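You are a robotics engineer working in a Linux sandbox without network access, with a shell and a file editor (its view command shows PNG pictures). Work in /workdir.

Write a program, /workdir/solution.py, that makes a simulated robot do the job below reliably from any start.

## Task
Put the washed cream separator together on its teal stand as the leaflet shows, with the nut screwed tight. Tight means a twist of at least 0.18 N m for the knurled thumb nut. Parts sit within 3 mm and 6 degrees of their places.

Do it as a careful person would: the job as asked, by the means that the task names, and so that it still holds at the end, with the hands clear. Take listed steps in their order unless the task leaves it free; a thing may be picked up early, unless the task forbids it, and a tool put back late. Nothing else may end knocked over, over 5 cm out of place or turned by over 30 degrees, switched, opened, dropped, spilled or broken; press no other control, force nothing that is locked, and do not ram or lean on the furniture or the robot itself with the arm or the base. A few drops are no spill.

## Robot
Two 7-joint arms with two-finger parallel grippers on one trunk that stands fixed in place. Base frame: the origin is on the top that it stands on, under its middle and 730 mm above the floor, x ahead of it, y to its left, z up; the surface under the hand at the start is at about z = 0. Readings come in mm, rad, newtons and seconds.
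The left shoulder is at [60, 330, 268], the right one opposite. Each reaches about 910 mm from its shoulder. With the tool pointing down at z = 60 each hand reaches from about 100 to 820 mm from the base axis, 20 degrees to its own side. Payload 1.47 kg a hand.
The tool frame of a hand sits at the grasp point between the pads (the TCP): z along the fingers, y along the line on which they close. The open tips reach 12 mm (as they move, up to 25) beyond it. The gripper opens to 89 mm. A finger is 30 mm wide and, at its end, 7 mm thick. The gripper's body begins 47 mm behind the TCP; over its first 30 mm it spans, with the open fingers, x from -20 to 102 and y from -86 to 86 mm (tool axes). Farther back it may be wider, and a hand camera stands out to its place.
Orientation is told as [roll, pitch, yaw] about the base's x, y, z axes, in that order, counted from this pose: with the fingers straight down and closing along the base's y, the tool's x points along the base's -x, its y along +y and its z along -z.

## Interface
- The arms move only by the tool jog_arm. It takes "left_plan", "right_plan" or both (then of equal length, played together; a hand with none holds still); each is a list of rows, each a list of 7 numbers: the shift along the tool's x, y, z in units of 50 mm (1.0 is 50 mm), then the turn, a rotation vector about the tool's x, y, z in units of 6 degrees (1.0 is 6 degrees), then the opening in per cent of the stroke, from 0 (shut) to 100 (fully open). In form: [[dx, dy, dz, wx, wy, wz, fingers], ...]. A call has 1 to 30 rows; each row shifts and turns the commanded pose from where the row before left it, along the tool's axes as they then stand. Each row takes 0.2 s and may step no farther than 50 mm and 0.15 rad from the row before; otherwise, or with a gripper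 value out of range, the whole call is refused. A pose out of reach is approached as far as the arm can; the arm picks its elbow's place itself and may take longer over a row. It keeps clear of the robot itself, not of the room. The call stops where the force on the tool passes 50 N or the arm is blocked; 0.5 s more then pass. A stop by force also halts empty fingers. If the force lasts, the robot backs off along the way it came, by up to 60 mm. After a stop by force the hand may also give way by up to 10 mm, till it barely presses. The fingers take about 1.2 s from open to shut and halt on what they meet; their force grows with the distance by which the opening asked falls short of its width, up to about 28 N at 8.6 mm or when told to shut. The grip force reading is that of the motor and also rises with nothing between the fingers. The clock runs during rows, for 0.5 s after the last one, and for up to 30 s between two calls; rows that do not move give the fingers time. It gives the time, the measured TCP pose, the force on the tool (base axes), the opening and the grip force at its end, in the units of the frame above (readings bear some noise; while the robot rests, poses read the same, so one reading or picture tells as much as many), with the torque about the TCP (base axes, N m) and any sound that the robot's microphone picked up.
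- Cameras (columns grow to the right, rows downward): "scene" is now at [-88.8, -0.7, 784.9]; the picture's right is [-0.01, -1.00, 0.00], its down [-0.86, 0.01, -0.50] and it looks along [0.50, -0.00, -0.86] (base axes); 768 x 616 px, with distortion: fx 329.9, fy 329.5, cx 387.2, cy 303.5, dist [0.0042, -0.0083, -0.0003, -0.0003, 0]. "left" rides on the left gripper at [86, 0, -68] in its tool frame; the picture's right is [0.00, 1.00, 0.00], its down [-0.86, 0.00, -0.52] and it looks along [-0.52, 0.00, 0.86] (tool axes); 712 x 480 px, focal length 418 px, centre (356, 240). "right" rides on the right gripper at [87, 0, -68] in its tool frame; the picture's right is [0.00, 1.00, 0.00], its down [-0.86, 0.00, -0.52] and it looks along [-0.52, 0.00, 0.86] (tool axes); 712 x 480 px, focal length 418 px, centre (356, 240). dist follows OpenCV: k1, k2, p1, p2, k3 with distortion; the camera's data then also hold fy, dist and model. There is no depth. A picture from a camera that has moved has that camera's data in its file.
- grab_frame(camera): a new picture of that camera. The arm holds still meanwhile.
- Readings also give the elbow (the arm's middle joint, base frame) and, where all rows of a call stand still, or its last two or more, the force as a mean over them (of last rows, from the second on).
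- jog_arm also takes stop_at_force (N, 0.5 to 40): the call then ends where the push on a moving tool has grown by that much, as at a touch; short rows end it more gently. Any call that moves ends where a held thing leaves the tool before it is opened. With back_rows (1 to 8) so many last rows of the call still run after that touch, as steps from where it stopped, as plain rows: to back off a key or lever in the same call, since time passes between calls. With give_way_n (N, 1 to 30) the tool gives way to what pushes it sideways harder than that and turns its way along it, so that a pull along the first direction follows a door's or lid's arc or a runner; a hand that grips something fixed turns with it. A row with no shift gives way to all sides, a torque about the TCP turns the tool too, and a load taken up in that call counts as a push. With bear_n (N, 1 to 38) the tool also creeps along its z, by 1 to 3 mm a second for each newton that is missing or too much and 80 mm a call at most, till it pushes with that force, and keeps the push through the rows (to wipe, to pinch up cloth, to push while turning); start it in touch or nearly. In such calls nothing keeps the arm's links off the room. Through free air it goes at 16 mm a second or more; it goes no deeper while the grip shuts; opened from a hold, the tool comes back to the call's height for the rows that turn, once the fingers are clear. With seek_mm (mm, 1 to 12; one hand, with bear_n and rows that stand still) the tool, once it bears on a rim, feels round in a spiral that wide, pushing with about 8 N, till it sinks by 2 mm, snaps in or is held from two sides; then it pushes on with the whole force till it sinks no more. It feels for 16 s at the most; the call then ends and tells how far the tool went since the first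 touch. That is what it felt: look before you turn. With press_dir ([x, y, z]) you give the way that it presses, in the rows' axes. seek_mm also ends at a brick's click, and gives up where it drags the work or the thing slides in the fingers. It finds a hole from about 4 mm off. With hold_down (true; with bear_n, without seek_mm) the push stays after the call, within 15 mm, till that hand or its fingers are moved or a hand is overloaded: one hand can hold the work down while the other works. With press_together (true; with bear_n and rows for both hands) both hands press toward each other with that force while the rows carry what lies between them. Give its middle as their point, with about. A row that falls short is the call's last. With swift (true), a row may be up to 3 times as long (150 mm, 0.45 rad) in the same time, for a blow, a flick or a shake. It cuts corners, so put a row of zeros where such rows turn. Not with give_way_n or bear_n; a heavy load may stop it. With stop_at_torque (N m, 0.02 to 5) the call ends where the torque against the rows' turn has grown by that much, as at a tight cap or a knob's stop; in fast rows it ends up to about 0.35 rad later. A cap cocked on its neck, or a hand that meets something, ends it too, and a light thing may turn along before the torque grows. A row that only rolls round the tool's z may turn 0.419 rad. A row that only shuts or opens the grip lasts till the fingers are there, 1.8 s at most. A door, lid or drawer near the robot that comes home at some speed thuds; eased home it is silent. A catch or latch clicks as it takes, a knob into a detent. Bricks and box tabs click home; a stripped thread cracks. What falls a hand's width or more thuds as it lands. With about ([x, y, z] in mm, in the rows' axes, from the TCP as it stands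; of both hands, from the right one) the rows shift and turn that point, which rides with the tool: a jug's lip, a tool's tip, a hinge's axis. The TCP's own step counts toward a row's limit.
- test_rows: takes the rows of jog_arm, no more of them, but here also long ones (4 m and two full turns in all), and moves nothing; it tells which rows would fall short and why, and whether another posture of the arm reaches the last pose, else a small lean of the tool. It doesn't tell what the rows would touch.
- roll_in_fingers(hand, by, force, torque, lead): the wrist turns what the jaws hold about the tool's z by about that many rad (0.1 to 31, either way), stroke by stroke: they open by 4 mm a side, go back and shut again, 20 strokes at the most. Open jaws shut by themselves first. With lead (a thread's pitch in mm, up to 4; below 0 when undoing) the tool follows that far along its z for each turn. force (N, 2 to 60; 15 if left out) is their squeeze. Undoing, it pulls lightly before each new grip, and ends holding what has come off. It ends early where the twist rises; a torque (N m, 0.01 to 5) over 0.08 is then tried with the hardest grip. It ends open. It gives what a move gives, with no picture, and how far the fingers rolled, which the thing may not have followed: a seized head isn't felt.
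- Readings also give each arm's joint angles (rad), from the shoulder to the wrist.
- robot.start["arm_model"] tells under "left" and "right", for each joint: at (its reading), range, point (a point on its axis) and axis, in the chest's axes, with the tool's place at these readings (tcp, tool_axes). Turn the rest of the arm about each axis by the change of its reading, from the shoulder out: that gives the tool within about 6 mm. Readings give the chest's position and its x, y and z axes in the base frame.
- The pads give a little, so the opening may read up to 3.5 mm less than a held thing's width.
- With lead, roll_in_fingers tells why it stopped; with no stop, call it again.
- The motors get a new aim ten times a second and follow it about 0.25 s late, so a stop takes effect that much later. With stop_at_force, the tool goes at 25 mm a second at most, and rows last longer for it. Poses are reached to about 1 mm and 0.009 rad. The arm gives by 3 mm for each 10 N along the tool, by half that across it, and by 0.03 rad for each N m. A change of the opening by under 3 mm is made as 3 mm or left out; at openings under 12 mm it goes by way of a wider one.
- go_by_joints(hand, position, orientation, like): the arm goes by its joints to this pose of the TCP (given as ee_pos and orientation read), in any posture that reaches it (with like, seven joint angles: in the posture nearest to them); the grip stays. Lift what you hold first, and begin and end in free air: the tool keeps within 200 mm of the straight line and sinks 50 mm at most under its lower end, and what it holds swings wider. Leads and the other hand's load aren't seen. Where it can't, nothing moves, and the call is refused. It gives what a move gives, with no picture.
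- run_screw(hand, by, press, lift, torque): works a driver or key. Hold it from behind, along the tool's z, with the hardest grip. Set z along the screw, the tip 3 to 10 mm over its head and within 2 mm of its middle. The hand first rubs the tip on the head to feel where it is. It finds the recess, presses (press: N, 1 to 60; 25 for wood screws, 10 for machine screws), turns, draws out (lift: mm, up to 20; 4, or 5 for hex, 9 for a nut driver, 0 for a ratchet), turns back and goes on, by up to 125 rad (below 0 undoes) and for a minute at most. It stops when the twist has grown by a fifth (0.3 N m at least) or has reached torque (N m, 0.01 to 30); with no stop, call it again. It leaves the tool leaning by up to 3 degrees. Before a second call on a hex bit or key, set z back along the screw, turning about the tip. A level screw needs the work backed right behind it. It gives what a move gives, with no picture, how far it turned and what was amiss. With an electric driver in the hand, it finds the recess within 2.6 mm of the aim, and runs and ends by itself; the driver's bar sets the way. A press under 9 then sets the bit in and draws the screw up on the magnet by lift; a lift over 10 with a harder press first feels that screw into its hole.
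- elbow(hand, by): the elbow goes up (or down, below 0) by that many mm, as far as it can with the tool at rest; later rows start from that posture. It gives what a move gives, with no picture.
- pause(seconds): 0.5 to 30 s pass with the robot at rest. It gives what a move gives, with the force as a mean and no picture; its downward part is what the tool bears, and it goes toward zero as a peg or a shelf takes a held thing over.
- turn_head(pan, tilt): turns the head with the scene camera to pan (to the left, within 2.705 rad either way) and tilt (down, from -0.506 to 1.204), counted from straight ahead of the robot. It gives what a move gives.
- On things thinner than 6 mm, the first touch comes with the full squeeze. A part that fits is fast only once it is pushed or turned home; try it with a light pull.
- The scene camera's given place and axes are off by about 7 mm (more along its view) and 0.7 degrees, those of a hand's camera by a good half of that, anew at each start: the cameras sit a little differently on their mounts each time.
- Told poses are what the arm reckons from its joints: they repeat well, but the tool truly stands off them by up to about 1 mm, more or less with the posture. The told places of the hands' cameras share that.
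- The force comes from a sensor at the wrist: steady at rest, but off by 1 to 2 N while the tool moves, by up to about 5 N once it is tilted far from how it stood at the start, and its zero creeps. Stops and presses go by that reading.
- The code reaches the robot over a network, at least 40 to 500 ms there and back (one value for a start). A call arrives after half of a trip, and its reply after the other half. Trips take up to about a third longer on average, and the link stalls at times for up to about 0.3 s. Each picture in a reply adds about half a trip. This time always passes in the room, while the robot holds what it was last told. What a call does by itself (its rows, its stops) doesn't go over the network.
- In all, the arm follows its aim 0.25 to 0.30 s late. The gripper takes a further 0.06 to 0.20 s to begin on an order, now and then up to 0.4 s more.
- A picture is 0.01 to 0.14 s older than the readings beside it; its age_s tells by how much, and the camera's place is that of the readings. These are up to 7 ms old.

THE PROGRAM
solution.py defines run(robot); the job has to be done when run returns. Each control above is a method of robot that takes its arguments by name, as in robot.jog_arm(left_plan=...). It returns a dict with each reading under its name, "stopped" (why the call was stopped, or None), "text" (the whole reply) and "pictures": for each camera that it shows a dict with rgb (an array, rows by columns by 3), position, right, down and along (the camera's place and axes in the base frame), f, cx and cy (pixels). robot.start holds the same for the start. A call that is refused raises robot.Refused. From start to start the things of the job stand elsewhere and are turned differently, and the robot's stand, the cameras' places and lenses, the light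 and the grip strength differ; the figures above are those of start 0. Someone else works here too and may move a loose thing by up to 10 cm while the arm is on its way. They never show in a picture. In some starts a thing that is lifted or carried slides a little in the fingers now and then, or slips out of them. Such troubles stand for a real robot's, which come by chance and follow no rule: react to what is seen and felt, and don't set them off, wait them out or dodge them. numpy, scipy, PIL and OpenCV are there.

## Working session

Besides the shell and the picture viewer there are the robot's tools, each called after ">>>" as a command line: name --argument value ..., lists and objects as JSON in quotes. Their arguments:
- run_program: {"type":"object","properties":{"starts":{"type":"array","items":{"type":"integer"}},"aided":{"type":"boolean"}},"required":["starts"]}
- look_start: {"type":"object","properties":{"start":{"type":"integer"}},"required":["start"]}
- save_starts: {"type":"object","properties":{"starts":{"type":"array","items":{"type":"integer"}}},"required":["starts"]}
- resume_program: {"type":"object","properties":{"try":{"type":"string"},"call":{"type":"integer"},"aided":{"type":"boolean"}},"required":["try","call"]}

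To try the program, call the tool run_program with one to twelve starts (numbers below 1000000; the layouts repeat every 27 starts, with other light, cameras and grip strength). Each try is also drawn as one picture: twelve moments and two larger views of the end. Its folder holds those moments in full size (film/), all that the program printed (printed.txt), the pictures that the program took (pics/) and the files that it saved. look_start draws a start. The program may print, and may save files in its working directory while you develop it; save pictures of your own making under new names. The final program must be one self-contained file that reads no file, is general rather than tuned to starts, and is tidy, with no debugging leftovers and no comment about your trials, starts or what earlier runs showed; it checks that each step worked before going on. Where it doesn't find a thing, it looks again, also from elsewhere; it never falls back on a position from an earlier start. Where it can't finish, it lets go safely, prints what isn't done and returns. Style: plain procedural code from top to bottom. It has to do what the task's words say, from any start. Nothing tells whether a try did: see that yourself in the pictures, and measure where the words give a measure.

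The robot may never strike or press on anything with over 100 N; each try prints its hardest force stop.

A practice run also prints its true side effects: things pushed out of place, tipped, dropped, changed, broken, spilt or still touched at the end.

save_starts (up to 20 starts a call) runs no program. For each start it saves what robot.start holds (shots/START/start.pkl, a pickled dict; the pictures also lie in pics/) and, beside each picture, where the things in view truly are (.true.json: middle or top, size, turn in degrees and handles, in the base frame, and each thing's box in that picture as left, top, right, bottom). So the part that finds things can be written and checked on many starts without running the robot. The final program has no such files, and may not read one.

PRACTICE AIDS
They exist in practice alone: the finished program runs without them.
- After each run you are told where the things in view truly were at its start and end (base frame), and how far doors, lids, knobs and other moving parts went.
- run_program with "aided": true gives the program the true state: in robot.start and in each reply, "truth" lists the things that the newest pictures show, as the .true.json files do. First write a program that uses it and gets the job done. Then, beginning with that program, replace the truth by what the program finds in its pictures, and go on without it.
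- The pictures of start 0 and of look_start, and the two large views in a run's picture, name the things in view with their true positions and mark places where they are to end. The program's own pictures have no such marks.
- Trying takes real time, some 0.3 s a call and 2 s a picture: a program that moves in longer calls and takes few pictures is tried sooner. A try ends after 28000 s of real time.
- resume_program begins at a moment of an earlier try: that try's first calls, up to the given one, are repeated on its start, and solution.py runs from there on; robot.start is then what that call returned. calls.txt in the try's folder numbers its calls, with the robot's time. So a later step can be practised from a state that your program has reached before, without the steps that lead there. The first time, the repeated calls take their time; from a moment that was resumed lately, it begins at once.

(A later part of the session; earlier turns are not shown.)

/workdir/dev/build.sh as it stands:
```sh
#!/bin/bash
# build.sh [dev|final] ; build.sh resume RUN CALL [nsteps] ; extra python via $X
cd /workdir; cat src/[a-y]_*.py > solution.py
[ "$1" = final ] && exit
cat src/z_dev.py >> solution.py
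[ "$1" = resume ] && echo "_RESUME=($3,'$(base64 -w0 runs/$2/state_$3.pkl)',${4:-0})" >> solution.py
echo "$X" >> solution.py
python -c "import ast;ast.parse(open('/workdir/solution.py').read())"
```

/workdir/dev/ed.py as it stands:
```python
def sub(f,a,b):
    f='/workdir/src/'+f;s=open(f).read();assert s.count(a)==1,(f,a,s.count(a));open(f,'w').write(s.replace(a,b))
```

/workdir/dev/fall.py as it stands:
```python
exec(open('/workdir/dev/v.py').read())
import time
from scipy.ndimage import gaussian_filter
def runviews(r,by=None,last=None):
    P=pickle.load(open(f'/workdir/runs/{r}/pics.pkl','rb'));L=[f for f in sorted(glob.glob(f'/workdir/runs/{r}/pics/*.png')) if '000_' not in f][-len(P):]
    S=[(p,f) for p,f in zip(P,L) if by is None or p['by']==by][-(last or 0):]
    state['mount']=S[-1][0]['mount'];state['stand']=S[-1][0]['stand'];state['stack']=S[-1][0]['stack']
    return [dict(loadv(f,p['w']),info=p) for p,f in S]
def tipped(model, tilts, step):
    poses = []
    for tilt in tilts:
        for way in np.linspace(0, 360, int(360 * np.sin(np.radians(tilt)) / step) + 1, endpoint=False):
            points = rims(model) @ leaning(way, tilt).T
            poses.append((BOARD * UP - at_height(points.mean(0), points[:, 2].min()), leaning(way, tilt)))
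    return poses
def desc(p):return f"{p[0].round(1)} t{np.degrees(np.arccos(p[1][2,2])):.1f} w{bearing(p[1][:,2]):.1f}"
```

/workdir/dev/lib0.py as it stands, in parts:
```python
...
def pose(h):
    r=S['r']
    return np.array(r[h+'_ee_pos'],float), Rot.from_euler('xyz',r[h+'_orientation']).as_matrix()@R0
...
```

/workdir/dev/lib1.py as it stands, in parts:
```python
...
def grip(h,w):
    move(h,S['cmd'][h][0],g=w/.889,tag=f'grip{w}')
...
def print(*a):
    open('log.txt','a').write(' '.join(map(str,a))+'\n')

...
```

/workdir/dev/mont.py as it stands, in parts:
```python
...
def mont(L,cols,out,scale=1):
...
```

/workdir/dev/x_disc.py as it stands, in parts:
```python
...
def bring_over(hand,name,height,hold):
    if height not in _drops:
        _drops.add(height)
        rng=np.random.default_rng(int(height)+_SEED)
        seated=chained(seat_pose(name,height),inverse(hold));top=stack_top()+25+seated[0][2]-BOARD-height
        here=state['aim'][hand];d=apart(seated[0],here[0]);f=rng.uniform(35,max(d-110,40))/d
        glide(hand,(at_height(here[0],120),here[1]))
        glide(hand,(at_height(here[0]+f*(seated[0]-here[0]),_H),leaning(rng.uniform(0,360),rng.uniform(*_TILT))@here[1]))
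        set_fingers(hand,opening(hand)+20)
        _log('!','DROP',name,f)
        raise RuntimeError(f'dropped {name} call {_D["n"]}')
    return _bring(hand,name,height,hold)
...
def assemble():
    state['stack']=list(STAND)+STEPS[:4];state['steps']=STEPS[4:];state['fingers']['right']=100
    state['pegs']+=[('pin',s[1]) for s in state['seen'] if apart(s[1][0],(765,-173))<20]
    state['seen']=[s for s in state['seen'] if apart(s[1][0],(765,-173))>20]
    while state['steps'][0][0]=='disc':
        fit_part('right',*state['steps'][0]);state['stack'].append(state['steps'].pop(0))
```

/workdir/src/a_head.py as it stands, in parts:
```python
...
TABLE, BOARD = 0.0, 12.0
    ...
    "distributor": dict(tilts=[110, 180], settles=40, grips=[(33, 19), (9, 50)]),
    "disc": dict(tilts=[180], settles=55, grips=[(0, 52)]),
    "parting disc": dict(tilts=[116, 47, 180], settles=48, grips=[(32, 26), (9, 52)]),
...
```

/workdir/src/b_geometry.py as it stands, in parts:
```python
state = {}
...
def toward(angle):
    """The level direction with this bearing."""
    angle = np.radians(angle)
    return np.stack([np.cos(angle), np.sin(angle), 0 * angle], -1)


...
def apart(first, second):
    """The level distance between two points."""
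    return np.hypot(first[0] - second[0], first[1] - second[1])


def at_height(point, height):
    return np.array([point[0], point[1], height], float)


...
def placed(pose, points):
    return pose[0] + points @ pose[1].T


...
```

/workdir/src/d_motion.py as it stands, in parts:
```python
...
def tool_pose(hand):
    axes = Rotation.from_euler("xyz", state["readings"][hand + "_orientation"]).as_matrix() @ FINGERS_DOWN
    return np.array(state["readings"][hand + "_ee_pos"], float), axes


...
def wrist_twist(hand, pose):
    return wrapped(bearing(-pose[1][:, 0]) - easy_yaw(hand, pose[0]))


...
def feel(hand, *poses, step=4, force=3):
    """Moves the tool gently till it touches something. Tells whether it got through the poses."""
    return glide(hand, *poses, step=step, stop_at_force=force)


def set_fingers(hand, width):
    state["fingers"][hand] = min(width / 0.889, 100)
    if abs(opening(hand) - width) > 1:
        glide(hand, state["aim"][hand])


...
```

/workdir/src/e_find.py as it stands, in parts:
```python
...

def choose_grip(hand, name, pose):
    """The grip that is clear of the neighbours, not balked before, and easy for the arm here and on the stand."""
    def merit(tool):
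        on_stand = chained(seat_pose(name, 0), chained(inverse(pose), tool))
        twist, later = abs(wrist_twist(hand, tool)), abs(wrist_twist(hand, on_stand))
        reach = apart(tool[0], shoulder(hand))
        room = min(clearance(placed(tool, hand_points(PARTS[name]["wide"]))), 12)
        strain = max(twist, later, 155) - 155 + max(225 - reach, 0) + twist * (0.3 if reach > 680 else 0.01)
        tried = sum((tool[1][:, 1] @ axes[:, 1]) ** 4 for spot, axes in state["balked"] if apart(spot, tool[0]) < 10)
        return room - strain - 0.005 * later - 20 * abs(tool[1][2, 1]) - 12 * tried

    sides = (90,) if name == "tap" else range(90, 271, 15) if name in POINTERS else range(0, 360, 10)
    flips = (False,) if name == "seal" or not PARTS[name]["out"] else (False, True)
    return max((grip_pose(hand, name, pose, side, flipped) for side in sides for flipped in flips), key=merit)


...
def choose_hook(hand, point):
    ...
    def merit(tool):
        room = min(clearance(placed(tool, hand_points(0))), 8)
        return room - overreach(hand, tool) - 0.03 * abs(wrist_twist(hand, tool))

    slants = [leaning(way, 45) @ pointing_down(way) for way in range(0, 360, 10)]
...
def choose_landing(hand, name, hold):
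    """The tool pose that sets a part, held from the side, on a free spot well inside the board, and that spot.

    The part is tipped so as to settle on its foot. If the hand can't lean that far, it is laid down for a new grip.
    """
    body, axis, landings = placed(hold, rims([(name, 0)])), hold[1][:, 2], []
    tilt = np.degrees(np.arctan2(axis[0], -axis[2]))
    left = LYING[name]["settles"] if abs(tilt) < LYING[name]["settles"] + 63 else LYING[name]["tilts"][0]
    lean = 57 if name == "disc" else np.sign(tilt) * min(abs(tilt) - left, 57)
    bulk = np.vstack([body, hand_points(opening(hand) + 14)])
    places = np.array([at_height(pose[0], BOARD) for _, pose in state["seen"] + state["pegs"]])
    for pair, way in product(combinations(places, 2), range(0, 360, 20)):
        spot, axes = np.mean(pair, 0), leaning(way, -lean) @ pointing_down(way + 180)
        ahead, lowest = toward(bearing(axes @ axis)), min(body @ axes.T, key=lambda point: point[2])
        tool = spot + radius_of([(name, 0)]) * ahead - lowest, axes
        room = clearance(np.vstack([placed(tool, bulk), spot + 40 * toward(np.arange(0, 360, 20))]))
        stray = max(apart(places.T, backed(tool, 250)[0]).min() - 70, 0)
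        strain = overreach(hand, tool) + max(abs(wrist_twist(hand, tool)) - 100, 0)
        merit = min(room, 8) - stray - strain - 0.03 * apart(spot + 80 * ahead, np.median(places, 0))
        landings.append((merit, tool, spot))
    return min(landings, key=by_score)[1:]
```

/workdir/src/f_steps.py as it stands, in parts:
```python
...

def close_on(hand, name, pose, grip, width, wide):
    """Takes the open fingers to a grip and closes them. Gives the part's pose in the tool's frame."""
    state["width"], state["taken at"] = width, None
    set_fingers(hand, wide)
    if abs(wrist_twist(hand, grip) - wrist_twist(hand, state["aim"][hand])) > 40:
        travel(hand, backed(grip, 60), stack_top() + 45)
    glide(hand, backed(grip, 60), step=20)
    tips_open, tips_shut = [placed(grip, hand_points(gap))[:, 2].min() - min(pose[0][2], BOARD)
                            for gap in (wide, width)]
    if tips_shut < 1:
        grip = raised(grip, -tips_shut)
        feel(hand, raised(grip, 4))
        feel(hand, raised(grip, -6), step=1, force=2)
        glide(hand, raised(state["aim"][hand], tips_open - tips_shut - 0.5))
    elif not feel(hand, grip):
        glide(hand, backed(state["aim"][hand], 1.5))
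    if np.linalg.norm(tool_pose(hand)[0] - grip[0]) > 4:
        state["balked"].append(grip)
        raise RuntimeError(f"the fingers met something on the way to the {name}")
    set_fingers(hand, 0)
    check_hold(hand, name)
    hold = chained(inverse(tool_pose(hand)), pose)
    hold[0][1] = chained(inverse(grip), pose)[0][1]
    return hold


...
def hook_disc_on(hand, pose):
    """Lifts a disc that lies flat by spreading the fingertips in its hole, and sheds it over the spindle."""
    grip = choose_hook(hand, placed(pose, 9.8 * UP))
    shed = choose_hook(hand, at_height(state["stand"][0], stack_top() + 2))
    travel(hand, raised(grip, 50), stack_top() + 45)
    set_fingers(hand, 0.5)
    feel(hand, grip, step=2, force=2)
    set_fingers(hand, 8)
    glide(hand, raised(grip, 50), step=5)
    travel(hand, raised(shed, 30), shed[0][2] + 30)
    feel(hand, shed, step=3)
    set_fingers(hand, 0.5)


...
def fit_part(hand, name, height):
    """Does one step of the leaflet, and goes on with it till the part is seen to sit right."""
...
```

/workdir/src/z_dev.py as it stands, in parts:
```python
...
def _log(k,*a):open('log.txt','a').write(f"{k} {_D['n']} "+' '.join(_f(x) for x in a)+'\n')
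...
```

```bash
cd /workdir && awk '$2>=288 && $2<=330' runs/072_start120/log.txt | grep -v '^[fvs] \|^m.*go_b' | cut -c1-125 | head -40
```

```text
m 288 jog_ <521.5 -179.8 40.7 t20.3 y82.7> w 60.00 0.10 F [-0.2, -0.2, -0.3]
m 289 jog_ <521.8 -180.1 41.8 t20.4 y82.7> w 51.20 25.50 F [0.0, 0.0, -0.2]
x 289 choose_landing [<656.7 -245.9 45.3 t57.0 y100.0> [650.41, -228.51, 12.0]]
m 290 jog_ <521.3 -180.1 86.3 t20.4 y82.7> w 51.20 25.60 F [-0.4, 0.1, -0.7]
m 291 jog_ <520.8 -180.2 248.0 t20.4 y82.7> w 51.20 25.40 F [-0.3, 0.0, -0.4]
m 293 jog_ <657.2 -245.4 95.8 t57.1 y100.1> w 51.20 25.60 F [0.5, 1.0, -0.3]
t 294 jog_ <656.8 -245.0 44.2 t57.1 y100.1> w 51.20 25.90 F [0.4, 1.1, 0.3] stopped in row 27 (right hand): TOUCH
m 295 jog_ <653.5 -224.1 39.4 t57.2 y100.1> w 50.90 23.80 F [0.3, 0.9, 2.6]
m 296 jog_ <653.2 -224.9 39.3 t57.2 y100.1> w 65.60 0.10 F [0.8, 1.0, 0.1]
m 297 jog_ <653.0 -224.8 108.0 t57.2 y100.2> w 65.60 0.00 F [1.0, 1.1, -0.2]
m 298 jog_ <653.2 -224.6 108.3 t57.2 y100.2> w 74.90 0.10 F [1.0, 1.4, -0.1]
m 299 jog_ <653.4 -224.6 133.7 t57.2 y100.2> w 74.90 0.20 F [1.1, 1.0, 0.1]
! 299 put_back
m 300 jog_ <653.2 -224.5 223.7 t57.1 y100.3> w 74.90 0.10 F [0.8, 1.1, -0.1]
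m 302 jog_ <650.7 -228.1 101.6 t0.2 y-170.1> w 74.90 0.00 F [0.1, 0.0, -0.2]
m 303 jog_ <650.7 -229.1 101.8 t0.3 y-170.1> w 88.80 0.10 F [0.2, 0.2, -0.3]
= 304 disc [654, -241, 36] z[6, 66] t47 y66 stand [452, -91, 96] z[12, 179] t0 y135
* 304 close_look None
m 305 jog_ <650.1 -228.9 233.8 t0.2 y-170.0> w 88.80 0.00 F [0.3, -0.2, -0.6]
= 307 disc [654, -241, 36] z[6, 66] t47 y66 stand [452, -91, 96] z[12, 179] t0 y135
= 309 disc [654, -241, 36] z[6, 66] t47 y66 stand [452, -91, 96] z[12, 179] t0 y135
= 311 disc [452, -91, 132] z[125, 140] t0 y136 stand [452, -91, 96] z[12, 179] t0 y135
= 313 disc [654, -241, 36] z[6, 66] t47 y66 stand [452, -91, 96] z[12, 179] t0 y135
= 315 disc [654, -241, 36] z[6, 66] t47 y66 stand [452, -91, 96] z[12, 179] t0 y135
= 317 disc [654, -241, 36] z[6, 66] t47 y66 stand [452, -91, 96] z[12, 179] t0 y135
= 319 disc [452, -91, 132] z[125, 140] t0 y136 stand [452, -91, 96] z[12, 179] t0 y135
= 321 disc [452, -91, 132] z[125, 140] t0 y136 stand [452, -91, 96] z[12, 179] t0 y135
= 323 disc [654, -241, 36] z[6, 66] t47 y66 stand [452, -91, 96] z[12, 179] t0 y135
= 325 disc [654, -241, 36] z[6, 66] t47 y66 stand [452, -91, 96] z[12, 179] t0 y135
= 327 disc [452, -91, 132] z[125, 140] t0 y136 stand [452, -91, 96] z[12, 179] t0 y135
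m 329 jog_ <666.5 -263.5 164.1 t0.3 y118.4> w 88.80 0.10 F [0.4, 0.2, 0.0]
= 330 disc [654, -241, 36] z[6, 66] t47 y66 stand [452, -91, 96] z[12, 179] t0 y135
```

```bash
cd /workdir && cat > dev/e.py <<'E'
from ed import sub
sub('a_head.py','tilts=[180], settles=55','tilts=[180, 47], settles=55')
sub('e_find.py','placed(tool, bulk), spot + 40','placed(tool, bulk), spot, spot + 40')
E
python dev/e.py; cat >> dev/x_disc.py <<'E'
_id=identify
def identify(views,middle,reach,step):
    R=_id(views,middle,reach,step)
    if reach and state['steps'][0][1] in _drops:
        R=[('parting disc' if n=='disc' and p[0][2]>25 and all(apart(p[0],q[0])>15 for _,q in state['pegs']) else n,p) for n,p in R]
    return R
E
X="$(cat dev/x_disc.py)
_SEED=5;_H=200;_TILT=(25,55)" dev/build.sh resume 064_start5005 105; rm -rf dev/src_bak7; cp -r src dev/src_bak7
```

```text
(no output)
```

>>> resume_program --try "064_start5005" --call 127 --aided true

```text
start 5005: the program ran to its end; ended at 1318 s after 431 calls; force stops 0; side effects: sp disc2 is still touched; picture: runs/073_start5005/film.png
truly, at the start (base frame, mm): separator stand middle [428.0, -51.0, 96.0], turned 135.0 degrees; rubber bowl seal middle [640.0, -50.0, 28.0], turned 135.0 degrees; milk distributor middle [702.0, -112.0, 35.0], turned 135.0 degrees; cone disc middle [765.0, -173.0, 36.0], turned 135.0 degrees; cone disc middle [828.0, -235.0, 36.0], turned 135.0 degrees; cone disc middle [566.0, -125.0, 36.0], turned 135.0 degrees; cone disc middle [629.0, -186.0, 36.0], turned 135.0 degrees; cone disc middle [691.0, -248.0, 36.0], turned 135.0 degrees; cone disc middle [492.0, -199.0, 36.0], turned 135.0 degrees; cone disc middle [555.0, -261.0, 36.0], turned 135.0 degrees; cone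 disc middle [618.0, -323.0, 36.0], turned 135.0 degrees; brass parting disc middle [680.0, -385.0, 44.0], turned 135.0 degrees; bowl hood middle [754.0, -310.0, 45.0], turned 135.0 degrees; skim milk pan middle [257.0, 39.0, 41.0], turned -45.0 degrees; cream pan middle [372.0, 137.0, 30.0], turned -25.0 degrees; float chamber middle [255.0, 329.0, 32.0], turned 135.0 degrees
truly, at the end (base frame, mm): separator stand middle [428.0, -51.0, 96.0], turned 135.0 degrees; rubber bowl seal middle [428.0, -51.0, 102.0], turned 143.0 degrees; milk distributor middle [428.0, -52.0, 126.0], turned 134.0 degrees; cone disc middle [429.0, -52.0, 118.0], turned 139.0 degrees; cone disc middle [429.0, -52.0, 127.0], turned 136.0 degrees; cone disc middle [428.0, -52.0, 115.0], turned 135.0 degrees; cone disc middle [499.0, -118.0, 19.0], turned 138.0 degrees; cone disc middle [429.0, -53.0, 121.0], turned 134.0 degrees; cone disc middle [503.0, -143.0, 26.0], turned 147.0 degrees; cone disc middle [429.0, -52.0, 124.0], turned 138.0 degrees; cone disc middle [592.0, -170.0, 19.0], turned 158.0 degrees; brass parting disc middle [680.0, -385.0, 44.0], turned 136.0 degrees; bowl hood middle [754.0, -310.0, 45.0], turned 135.0 degrees; skim milk pan middle [257.0, 39.0, 41.0], turned -45.0 degrees; cream pan middle [372.0, 137.0, 30.0], turned -25.0 degrees; float chamber middle [255.0, 329.0, 32.0], turned 135.0 degrees
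Trying again: dropped disc call 123.
Trying again: dropped disc call 160.
Trying again: dropped disc call 197.
   246 disc (array([ 687., -320.,   26.]), 179)
Trying again: the disc lay on its side and had to be set up first.
   312 disc (array([ 711., -121.,   26.]), 177)
Trying again: the disc lay on its side and had to be set up first.
   348 disc (array([ 499., -118.,   12.]), 0)
   391 disc (array([ 499., -118.,   12.]), 0)
   438 disc (array([ 499., -118.,   12.]), 0)
   481 disc (array([ 499., -118.,   12.]), 0)
   520 disc (array([ 499., -118.,   12.]), 0)
the disc could not be made to sit right
```

```bash
cd /workdir && awk '($2>=348 && $2<=358) || ($2>=391 && $2<=400)' runs/073_start5005/log.txt | grep -v '^[fvs] ' | cut -c1-125 | head -40; grep -h "choose_\|^t .*t5[0-9]\|^m .*t5[0-9].*w 5" runs/073_start5005/log.txt | cut -c1-100; python -c "
exec(open('dev/fall.py').read())
V=[v for v in runviews('073_start5005') if v['info']['by'] in('measure_tipped',)];print([v['info']['n'] for v in V])
mont([v['raw'][40:340,170:550,::-1] for v in V[2::3][:5]],5,'dev/a.png',.9)"
```

```text
= 348 disc [429, -52, 127] z[120, 134] t0 y137 stand [428, -51, 96] z[12, 179] t0 y135
x 348 measure_tipped <499.5 -117.9 12.9 t0.3 y0.1>
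m 349 jog_ <521.5 -106.3 224.1 t0.2 y-154.1> w 88.80 0.10 F [1.0, 0.4, -0.5]
m 350 go_b <504.2 -122.0 224.5 t44.9 y-40.0> w 88.80 0.00 F [0.7, 0.1, -0.3]
m 351 jog_ <504.6 -121.7 100.0 t45.1 y-40.1> w 88.80 0.00 F [1.1, 0.0, 0.3]
m 352 jog_ <504.3 -121.7 100.0 t44.9 y-40.1> w 0.00 20.70 F [1.2, -0.3, 0.3]
t 353 jog_ <504.5 -122.2 67.7 t44.9 y-40.2> w 0.00 20.80 F [1.0, 0.0, 0.2] stopped in row 18 (right hand): TOUCH
m 354 jog_ <504.3 -121.8 68.1 t44.9 y-40.2> w 8.00 0.10 F [1.1, 0.2, 0.5]
m 355 jog_ <504.0 -122.2 100.0 t44.9 y-40.1> w 8.00 0.00 F [1.3, -0.1, -0.2]
m 356 jog_ <503.8 -122.0 238.6 t44.8 y-40.2> w 8.00 0.10 F [1.3, -0.3, -0.2]
m 357 go_b <423.5 -55.4 239.2 t44.9 y-139.8> w 8.00 0.10 F [0.7, 0.6, 0.3]
m 358 jog_ <423.7 -55.3 209.1 t45.2 y-140.1> w 8.00 0.00 F [0.6, 0.4, 0.6]
= 391 disc [429, -52, 127] z[120, 134] t0 y137 stand [428, -51, 96] z[12, 179] t0 y135
x 391 measure_tipped <499.5 -117.7 12.8 t0.7 y0.1>
m 392 jog_ <521.1 -107.1 223.7 t0.3 y-154.1> w 88.80 0.10 F [1.0, 0.2, -0.6]
m 393 go_b <504.0 -121.4 224.0 t45.1 y-40.1> w 88.80 0.00 F [0.6, -0.2, -0.3]
m 394 jog_ <503.4 -122.3 99.1 t45.1 y-40.1> w 88.80 0.10 F [-0.1, -0.2, -0.8]
m 395 jog_ <503.8 -122.0 99.4 t44.9 y-40.0> w 0.00 21.10 F [0.5, 0.2, -0.1]
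t 396 jog_ <504.2 -121.9 67.7 t44.9 y-40.0> w 0.00 21.20 F [0.2, 0.0, 0.5] stopped in row 18 (right hand): TOUCH
m 397 jog_ <504.2 -121.3 68.4 t45.0 y-40.0> w 8.00 0.10 F [-0.3, 1.0, 2.3]
m 398 jog_ <504.0 -121.8 99.7 t44.9 y-39.9> w 8.00 0.00 F [0.8, -0.3, -0.2]
m 399 jog_ <503.7 -121.9 238.6 t44.8 y-40.0> w 8.00 0.00 F [0.7, 0.0, -0.4]
m 400 go_b <423.2 -54.7 238.5 t44.9 y-139.9> w 8.00 0.00 F [0.1, 0.2, -0.5]
x 246 choose_side_grip [<687.2 -320.0 37.8 t0.0 y-123.9> 52]
x 253 choose_landing [<713.2 -122.0 40.1 t57.0 y120.0> [696.0, -95.89, 12.0]]
m 256 go_b <713.6 -121.9 248.5 t57.1 y120.1> w 51.60 26.90 F [0.9, 1.0, 0.2]
m 257 jog_ <713.8 -121.3 90.8 t57.1 y119.8> w 51.60 27.30 F [0.8, 1.6, 0.9]
t 258 jog_ <713.1 -121.9 40.5 t57.0 y120.1> w 51.60 27.70 F [0.8, 1.4, 0.2] stopped in row 26 (right
m 259 jog_ <699.4 -97.8 40.4 t57.2 y120.0> w 51.60 27.30 F [1.9, -1.2, 3.1]
x 312 choose_side_grip [<704.1 -118.1 39.6 t30.0 y-18.3> 52]
x 321 choose_landing [<592.2 -142.7 46.0 t57.0 y100.0> [588.44, -130.08, 12.0]]
m 324 go_b <592.5 -142.7 248.9 t57.1 y100.3> w 51.60 27.40 F [1.1, 0.8, -0.4]
m 325 jog_ <591.8 -142.8 96.0 t57.0 y100.3> w 51.60 27.40 F [1.1, 0.9, -0.2]
t 326 jog_ <592.5 -144.5 53.6 t57.0 y100.4> w 51.60 27.40 F [0.9, 0.1, 0.2] stopped in row 24 (right
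t 327 jog_ <592.7 -143.7 54.2 t57.0 y100.4> w 51.60 27.60 F [0.8, 0.4, 1.0] stopped in row 12 (right
[238, 242, 246, 304, 308, 312, 340, 344, 348, 383, 387, 391, 430, 434, 438, 473, 477, 481, 512, 516, 520]
```

View /workdir/dev/a.png

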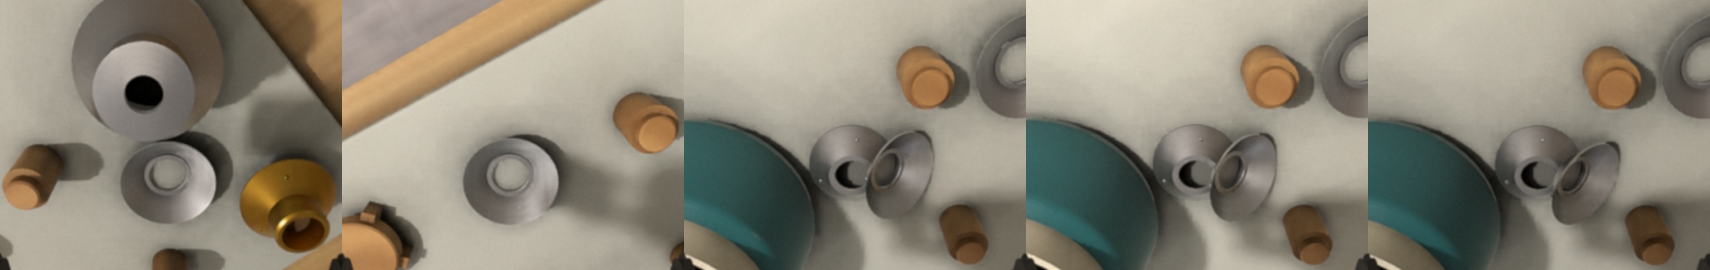

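```bash
cd /workdir && cat > dev/e.py <<'E'
from ed import sub
sub('e_find.py','placed(tool, bulk), spot, spot + 40 * toward(np.arange(0, 360, 20))]))','placed(tool, bulk), spot + patch]))')
sub('e_find.py','''    places = np.array([at_height(pose[0], BOARD)''','''    patch = np.vstack([radius * toward(np.arange(0, 360, 20)) for radius in (10, 25, 40)])
    places = np.array([at_height(pose[0], BOARD)''')
sub('f_steps.py','''    feel(hand, grip, step=2, force=2)
    set_fingers(hand, 8)
''','''    feel(hand, grip, step=2, force=2)
    check_reached(hand, "disc", grip)
    set_fingers(hand, 8)
''')
sub('f_steps.py','''    if np.linalg.norm(tool_pose(hand)[0] - grip[0]) > 4:
        state["balked"].append(grip)
        raise RuntimeError(f"the fingers met something on the way to the {name}")
''','''    check_reached(hand, name, grip)
''')
sub('f_steps.py','''def close_on(''','''def check_reached(hand, name, grip):
    if np.linalg.norm(tool_pose(hand)[0] - grip[0]) > 4:
        state["balked"].append(grip)
        raise RuntimeError(f"the fingers met something on the way to the {name}")


def close_on(''')
sub('e_find.py','''        tried = sum((tool[1][:, 1] @ axes[:, 1]) ** 4 for spot, axes in state["balked"] if apart(spot, tool[0]) < 10)
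        return room - strain - 0.005 * later - 20 * abs(tool[1][2, 1]) - 12 * tried
''','''        return room - strain - 0.005 * later - 20 * abs(tool[1][2, 1]) - 12 * times_balked(tool)
''')
sub('e_find.py','''def choose_grip(''','''def times_balked(tool):
    """How often a grip like this one could not be reached."""
    return sum((tool[1][:, 1] @ axes[:, 1]) ** 4 for spot, axes in state["balked"] if apart(spot, tool[0]) < 10)


def choose_grip(''')
sub('e_find.py','''- 0.03 * abs(wrist_twist(hand, tool))
''','''- 0.03 * abs(wrist_twist(hand, tool)) - 12 * times_balked(tool)
''')
E
python dev/e.py; python - <<'E'
f='/workdir/dev/x_disc.py';s=open(f).read()
s=s.replace("        _log('!','DROP',name,f)\n","        _log('!','DROP',name,f);state['seen']=[]\n").replace("        fit_part('right'","        state['seen']=[('disc' if n=='parting disc' and apart(p[0],(680,-385))>20 else n,p) for n,p in state['seen']]\n        fit_part('right'")
s+="LOOKOUTS['right']=[(-70,-45,-20,5,35)]\n"
open(f,'w').write(s)
E
X="$(cat dev/x_disc.py)
_SEED=5;_H=200;_TILT=(25,55)" dev/build.sh resume 064_start5005 105; python dev/names.py | grep -v "shadows\|long"
```

```text
undefined run {'_YAW'}
unused local bring_over {'top'}
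unused {'_assemble'}
```

>>> resume_program --try "064_start5005" --call 127 --aided true

```text
start 5005: the program ran to its end; ended at 976 s after 294 calls; force stops 0; side effects: sp disc6 is still touched; picture: runs/074_start5005/film.png
truly, at the start (base frame, mm): separator stand middle [428.0, -51.0, 96.0], turned 135.0 degrees; rubber bowl seal middle [640.0, -50.0, 28.0], turned 135.0 degrees; milk distributor middle [702.0, -112.0, 35.0], turned 135.0 degrees; cone disc middle [765.0, -173.0, 36.0], turned 135.0 degrees; cone disc middle [828.0, -235.0, 36.0], turned 135.0 degrees; cone disc middle [566.0, -125.0, 36.0], turned 135.0 degrees; cone disc middle [629.0, -186.0, 36.0], turned 135.0 degrees; cone disc middle [691.0, -248.0, 36.0], turned 135.0 degrees; cone disc middle [492.0, -199.0, 36.0], turned 135.0 degrees; cone disc middle [555.0, -261.0, 36.0], turned 135.0 degrees; cone disc middle [618.0, -323.0, 36.0], turned 135.0 degrees; brass parting disc middle [680.0, -385.0, 44.0], turned 135.0 degrees; bowl hood middle [754.0, -310.0, 45.0], turned 135.0 degrees; skim milk pan middle [257.0, 39.0, 41.0], turned -45.0 degrees; cream pan middle [372.0, 137.0, 30.0], turned -25.0 degrees; float chamber middle [255.0, 329.0, 32.0], turned 135.0 degrees
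truly, at the end (base frame, mm): separator stand middle [428.0, -51.0, 96.0], turned 135.0 degrees; rubber bowl seal middle [428.0, -51.0, 102.0], turned 143.0 degrees; milk distributor middle [428.0, -51.0, 126.0], turned 134.0 degrees; cone disc middle [429.0, -51.0, 118.0], turned 139.0 degrees; cone disc middle [428.0, -51.0, 115.0], turned 135.0 degrees; cone disc middle [429.0, -52.0, 121.0], turned 36.0 degrees; cone disc middle [429.0, -51.0, 124.0], turned -163.0 degrees; cone disc middle [429.0, -51.0, 127.0], turned 61.0 degrees; cone disc middle [483.0, -224.0, 26.0], turned -158.0 degrees; cone disc middle [618.0, -323.0, 36.0], turned 135.0 degrees; brass parting disc middle [680.0, -385.0, 44.0], turned 135.0 degrees; bowl hood middle [754.0, -310.0, 45.0], turned 135.0 degrees; skim milk pan middle [257.0, 39.0, 41.0], turned -45.0 degrees; cream pan middle [372.0, 137.0, 30.0], turned -25.0 degrees; float chamber middle [255.0, 329.0, 32.0], turned 135.0 degrees; milk float middle [493.0, 122.0, 20.0], turned 135.0 degrees
Trying again: dropped disc call 127.
   156 disc (array([ 498., -118.,   12.]), 0)
Trying again: dropped disc call 185.
   214 disc (array([ 673., -182.,   27.]), 177)
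Trying again: the disc lay on its side and had to be set up first.
   248 disc (array([694., -95.,  12.]), 0)
Trying again: dropped disc call 277.
   306 disc (array([ 555., -220.,   30.]), 171)
Trying again: the disc lay on its side and had to be set up first.
   340 disc (array([685., -97.,  12.]), 0)
Trying again: dropped disc call 369.
   394 disc None
the disc was not found
```

```bash
cd /workdir && ls && wc -l src/* && cat dev/build.sh && cat src/a_head.py
```

```text
dev
pics
runs
shots
solution.py
src
start0
   95 src/a_head.py
   71 src/b_geometry.py
  263 src/c_vision.py
  123 src/d_motion.py
  349 src/e_find.py
  482 src/f_steps.py
   78 src/z_dev.py
 1461 total
#!/bin/bash
# build.sh [dev|final] ; build.sh resume RUN CALL [nsteps] ; extra python via $X
cd /workdir; cat src/[a-y]_*.py > solution.py
[ "$1" = final ] && exit
cat src/z_dev.py >> solution.py
[ "$1" = resume ] && echo "_RESUME=($3,'$(base64 -w0 runs/$2/state_$3.pkl)',${4:-0})" >> solution.py
echo "$X" >> solution.py
python -c "import ast;ast.parse(open('/workdir/solution.py').read())"
"""Puts the cream separator together on its stand, in the order of the leaflet.

Lengths are in mm and angles in degrees. A pose is a position and a matrix of axes; the pose of a
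part is that of the middle of its foot. A model is a list of (shape, height of its foot).
"""
from itertools import combinations, permutations, product

import cv2
import numpy as np
from scipy.optimize import least_squares
from scipy.spatial.transform import Rotation

UP = np.array([0.0, 0.0, 1.0])
FINGERS_DOWN = np.diag([-1.0, 1.0, -1.0])
TABLE, BOARD = 0.0, 12.0
LEVEL = (1.5, 1.5, 0, 0, 0, 0)

# Round shapes: half of the cross-section, as (radius, height).
PROFILES = {
    "stand": [(68, 2), (58, 65), (51.2, 71.6)],
    "collar": [(51.2, 71.6), (51.2, 89.7), (46.8, 89.2), (46.8, 71.4)],
    "spindle": [(32, 79), (32.2, 87.7), (23, 88), (23.1, 90.8), (5.9, 90.8), (5.9, 157), (5.2, 167), (0, 167)],
    "seal": [(29.5, 0), (29.5, 3), (25.3, 3), (25.3, 0)],
    "peg": [(23, -14), (23, 4.5), (0, 4.5)],
    "pin": [(12, -18), (12, 18), (0, 18)],
    "distributor": [(25, 0), (25, 3.2), (11.7, 13.2), (9.5, 15), (9.5, 45.5), (6.6, 46.4), (6.6, 0), (25, 0)],
    "disc": [(26, 0), (13.4, 13.3), (10.1, 13.3)],
    "parting disc": [(26, 0), (13.5, 13.6), (13.3, 27.2), (10.1, 28.3), (10.1, 12.7)],
    "hood": [(30.6, 0), (30.5, 36.1), (17.2, 49.8), (17.3, 65.2), (6.5, 65.2), (6.5, 57)],
    "nut": [(15, 0), (15, 12), (5.8, 12), (5.8, 0)],
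    "skim pan": [(51.1, 6), (51.1, 57.8), (46.8, 57.2), (46.8, 33), (20.7, 58)],
    "cream pan": [(51.1, 6), (51.1, 35.8), (46.8, 35.2), (46.8, 8), (20.6, 25.6)],
    "float chamber": [(51.1, 6), (51.1, 39.9), (46.8, 39.2), (46.8, 9), (3.7, 9)],
    "float": [(28, 2), (27.8, 14), (26, 16), (0, 16)],
    "tank": [(51, 6), (69.7, 27.5), (74.8, 81.2), (69.7, 81.2), (66.5, 30), (46.5, 9), (11, 9), (11, 28.1),
             (6.6, 26.8), (6.8, 8.8)],
    "tap": [(5.4, 0), (5.8, 81)],
    "tip": [(5.3, 0), (5.5, 4)],
    "holder": [(13, 0), (13, 23.7), (7.3, 23.7)],
}
# Square shapes: the middle, the half sizes and the pitch of each box.
BOXES = {
    "switch": [((0, -63.3, 30), (12.3, 2.2, 7), 0)],
    "rocker": [((-4.6, -68.2, 31), (4.2, 1.5, 4.5), 0)],
    "cross": [((0, 0, -7), (33, 3, 7), 0), ((0, 0, -7), (3, 33, 7), 0)],
    "skim spout": [((81, 0, 30), (30, 9, 1), 7), *[((81, side, 35), (30, 0.9, 6), 7) for side in (-9.8, 9.8)]],
    "cream spout": [((81, 0, 8), (30, 9, 1), 7), *[((81, side, 13), (30, 0.9, 6), 7) for side in (-9.8, 9.8)]],
    "handle": [((12.5, 0, 87), (20.6, 4.6, 6.6), 0)],
}
# Hues, as the shares of red, green and blue.
RED, BRASS, WOOD = (0.57, 0.24, 0.19), (0.51, 0.37, 0.12), (0.45, 0.335, 0.215)
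TEAL, BLUE, YELLOW = (0.2, 0.4, 0.4), (0.21, 0.33, 0.46), (0.5, 0.39, 0.11)
STEEL, IVORY = (0.343, 0.337, 0.32), (0.36, 0.345, 0.295)
HUES = {"stand": TEAL, "collar": IVORY, "spindle": STEEL, "switch": STEEL, "rocker": RED, "seal": RED, "peg": WOOD,
        "cross": WOOD, "distributor": IVORY, "disc": STEEL, "parting disc": BRASS, "hood": STEEL, "nut": BRASS,
        "skim pan": BLUE, "skim spout": BLUE, "cream pan": YELLOW, "cream spout": YELLOW,
        "float chamber": IVORY, "float": RED, "tank": IVORY, "tap": RED, "tip": RED, "handle": RED, "holder": WOOD}
STAND = [("stand", 0), ("collar", 0), ("spindle", 0)]
SWITCH = [("switch", 0), ("rocker", 0)]

# The leaflet's steps: each part, and the height of its foot over that of the stand.
STEPS = [("seal", 88), ("distributor", 91), *[("disc", 95.5 + 3 * k) for k in range(8)], ("parting disc", 119.5),
         ("hood", 91), ("nut", 156), ("skim pan", 84), ("cream pan", 136), ("float chamber", 166),
         ("float", 175), ("tank", 200), ("tap", 209)]
# What sticks out from a part, and its bearing in the leaflet, where the stand's switch is at -90.
POINTERS = {"skim pan": ("skim spout", 215), "cream pan": ("cream spout", -20), "tap": ("handle", 0)}
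# For each part: the hand, the height at which it waits, and its grip: how far from the axis, how high,
# the width there, and the opening with which the fingers come.
PARTS = {
    "seal": dict(hand="right", rest=26, out=25, high=7, width=9, wide=20),
    "distributor": dict(hand="right", rest=BOARD, out=0, high=33, width=19, wide=40),
    "disc": dict(hand="right", rest=29.8, out=0, high=-1, width=52, wide=66),
    "parting disc": dict(hand="right", rest=30, out=0, high=23, width=26, wide=44),
    "hood": dict(hand="right", rest=BOARD, out=0, high=59, width=34, wide=52),
    "nut": dict(hand="right", rest=BOARD, out=0, high=10, width=30, wide=48),
    "skim pan": dict(hand="left", rest=BOARD, out=47.7, high=57, width=6, wide=16),
    "cream pan": dict(hand="left", rest=BOARD, out=47.7, high=31, width=6, wide=16),
    "float chamber": dict(hand="left", rest=BOARD, out=47.7, high=33, width=6, wide=18),
    "float": dict(hand="left", rest=BOARD, out=0, high=11, width=56, wide=72),
    "tank": dict(hand="left", rest=BOARD, out=71, high=70, width=7, wide=22),
    "tap": dict(hand="left", rest=BOARD, out=12, high=89, width=10, wide=26),
}
# For the parts that can lie on their sides: the tilts at which they come to rest, the steadiest first; the tilt
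# from which they settle on their feet; and the heights and widths at which they can be gripped from the side.
LYING = {
    "distributor": dict(tilts=[110, 180], settles=40, grips=[(33, 19), (9, 50)]),
    "disc": dict(tilts=[180, 47], settles=55, grips=[(0, 52)]),
    "parting disc": dict(tilts=[116, 47, 180], settles=48, grips=[(32, 26), (9, 52)]),
    "hood": dict(tilts=[115, 90, 180], settles=28, grips=[(24, 61), (10, 61), (68, 34)]),
}
# The bearings from the stand in which each hand looks for parts, round after round.
LOOKOUTS = {"right": [(-55, -25, 15), (-70, -40, -10, 30, 70), (-55, -25, 15)],
            "left": [(75, 115, 150), (40, 95, 135, 175), (75, 115, 150)]}
# How far the stand must seem to have moved, in one picture of each hand, for that to be believed.
SLACK = {"right": 0, "left": 2}
```

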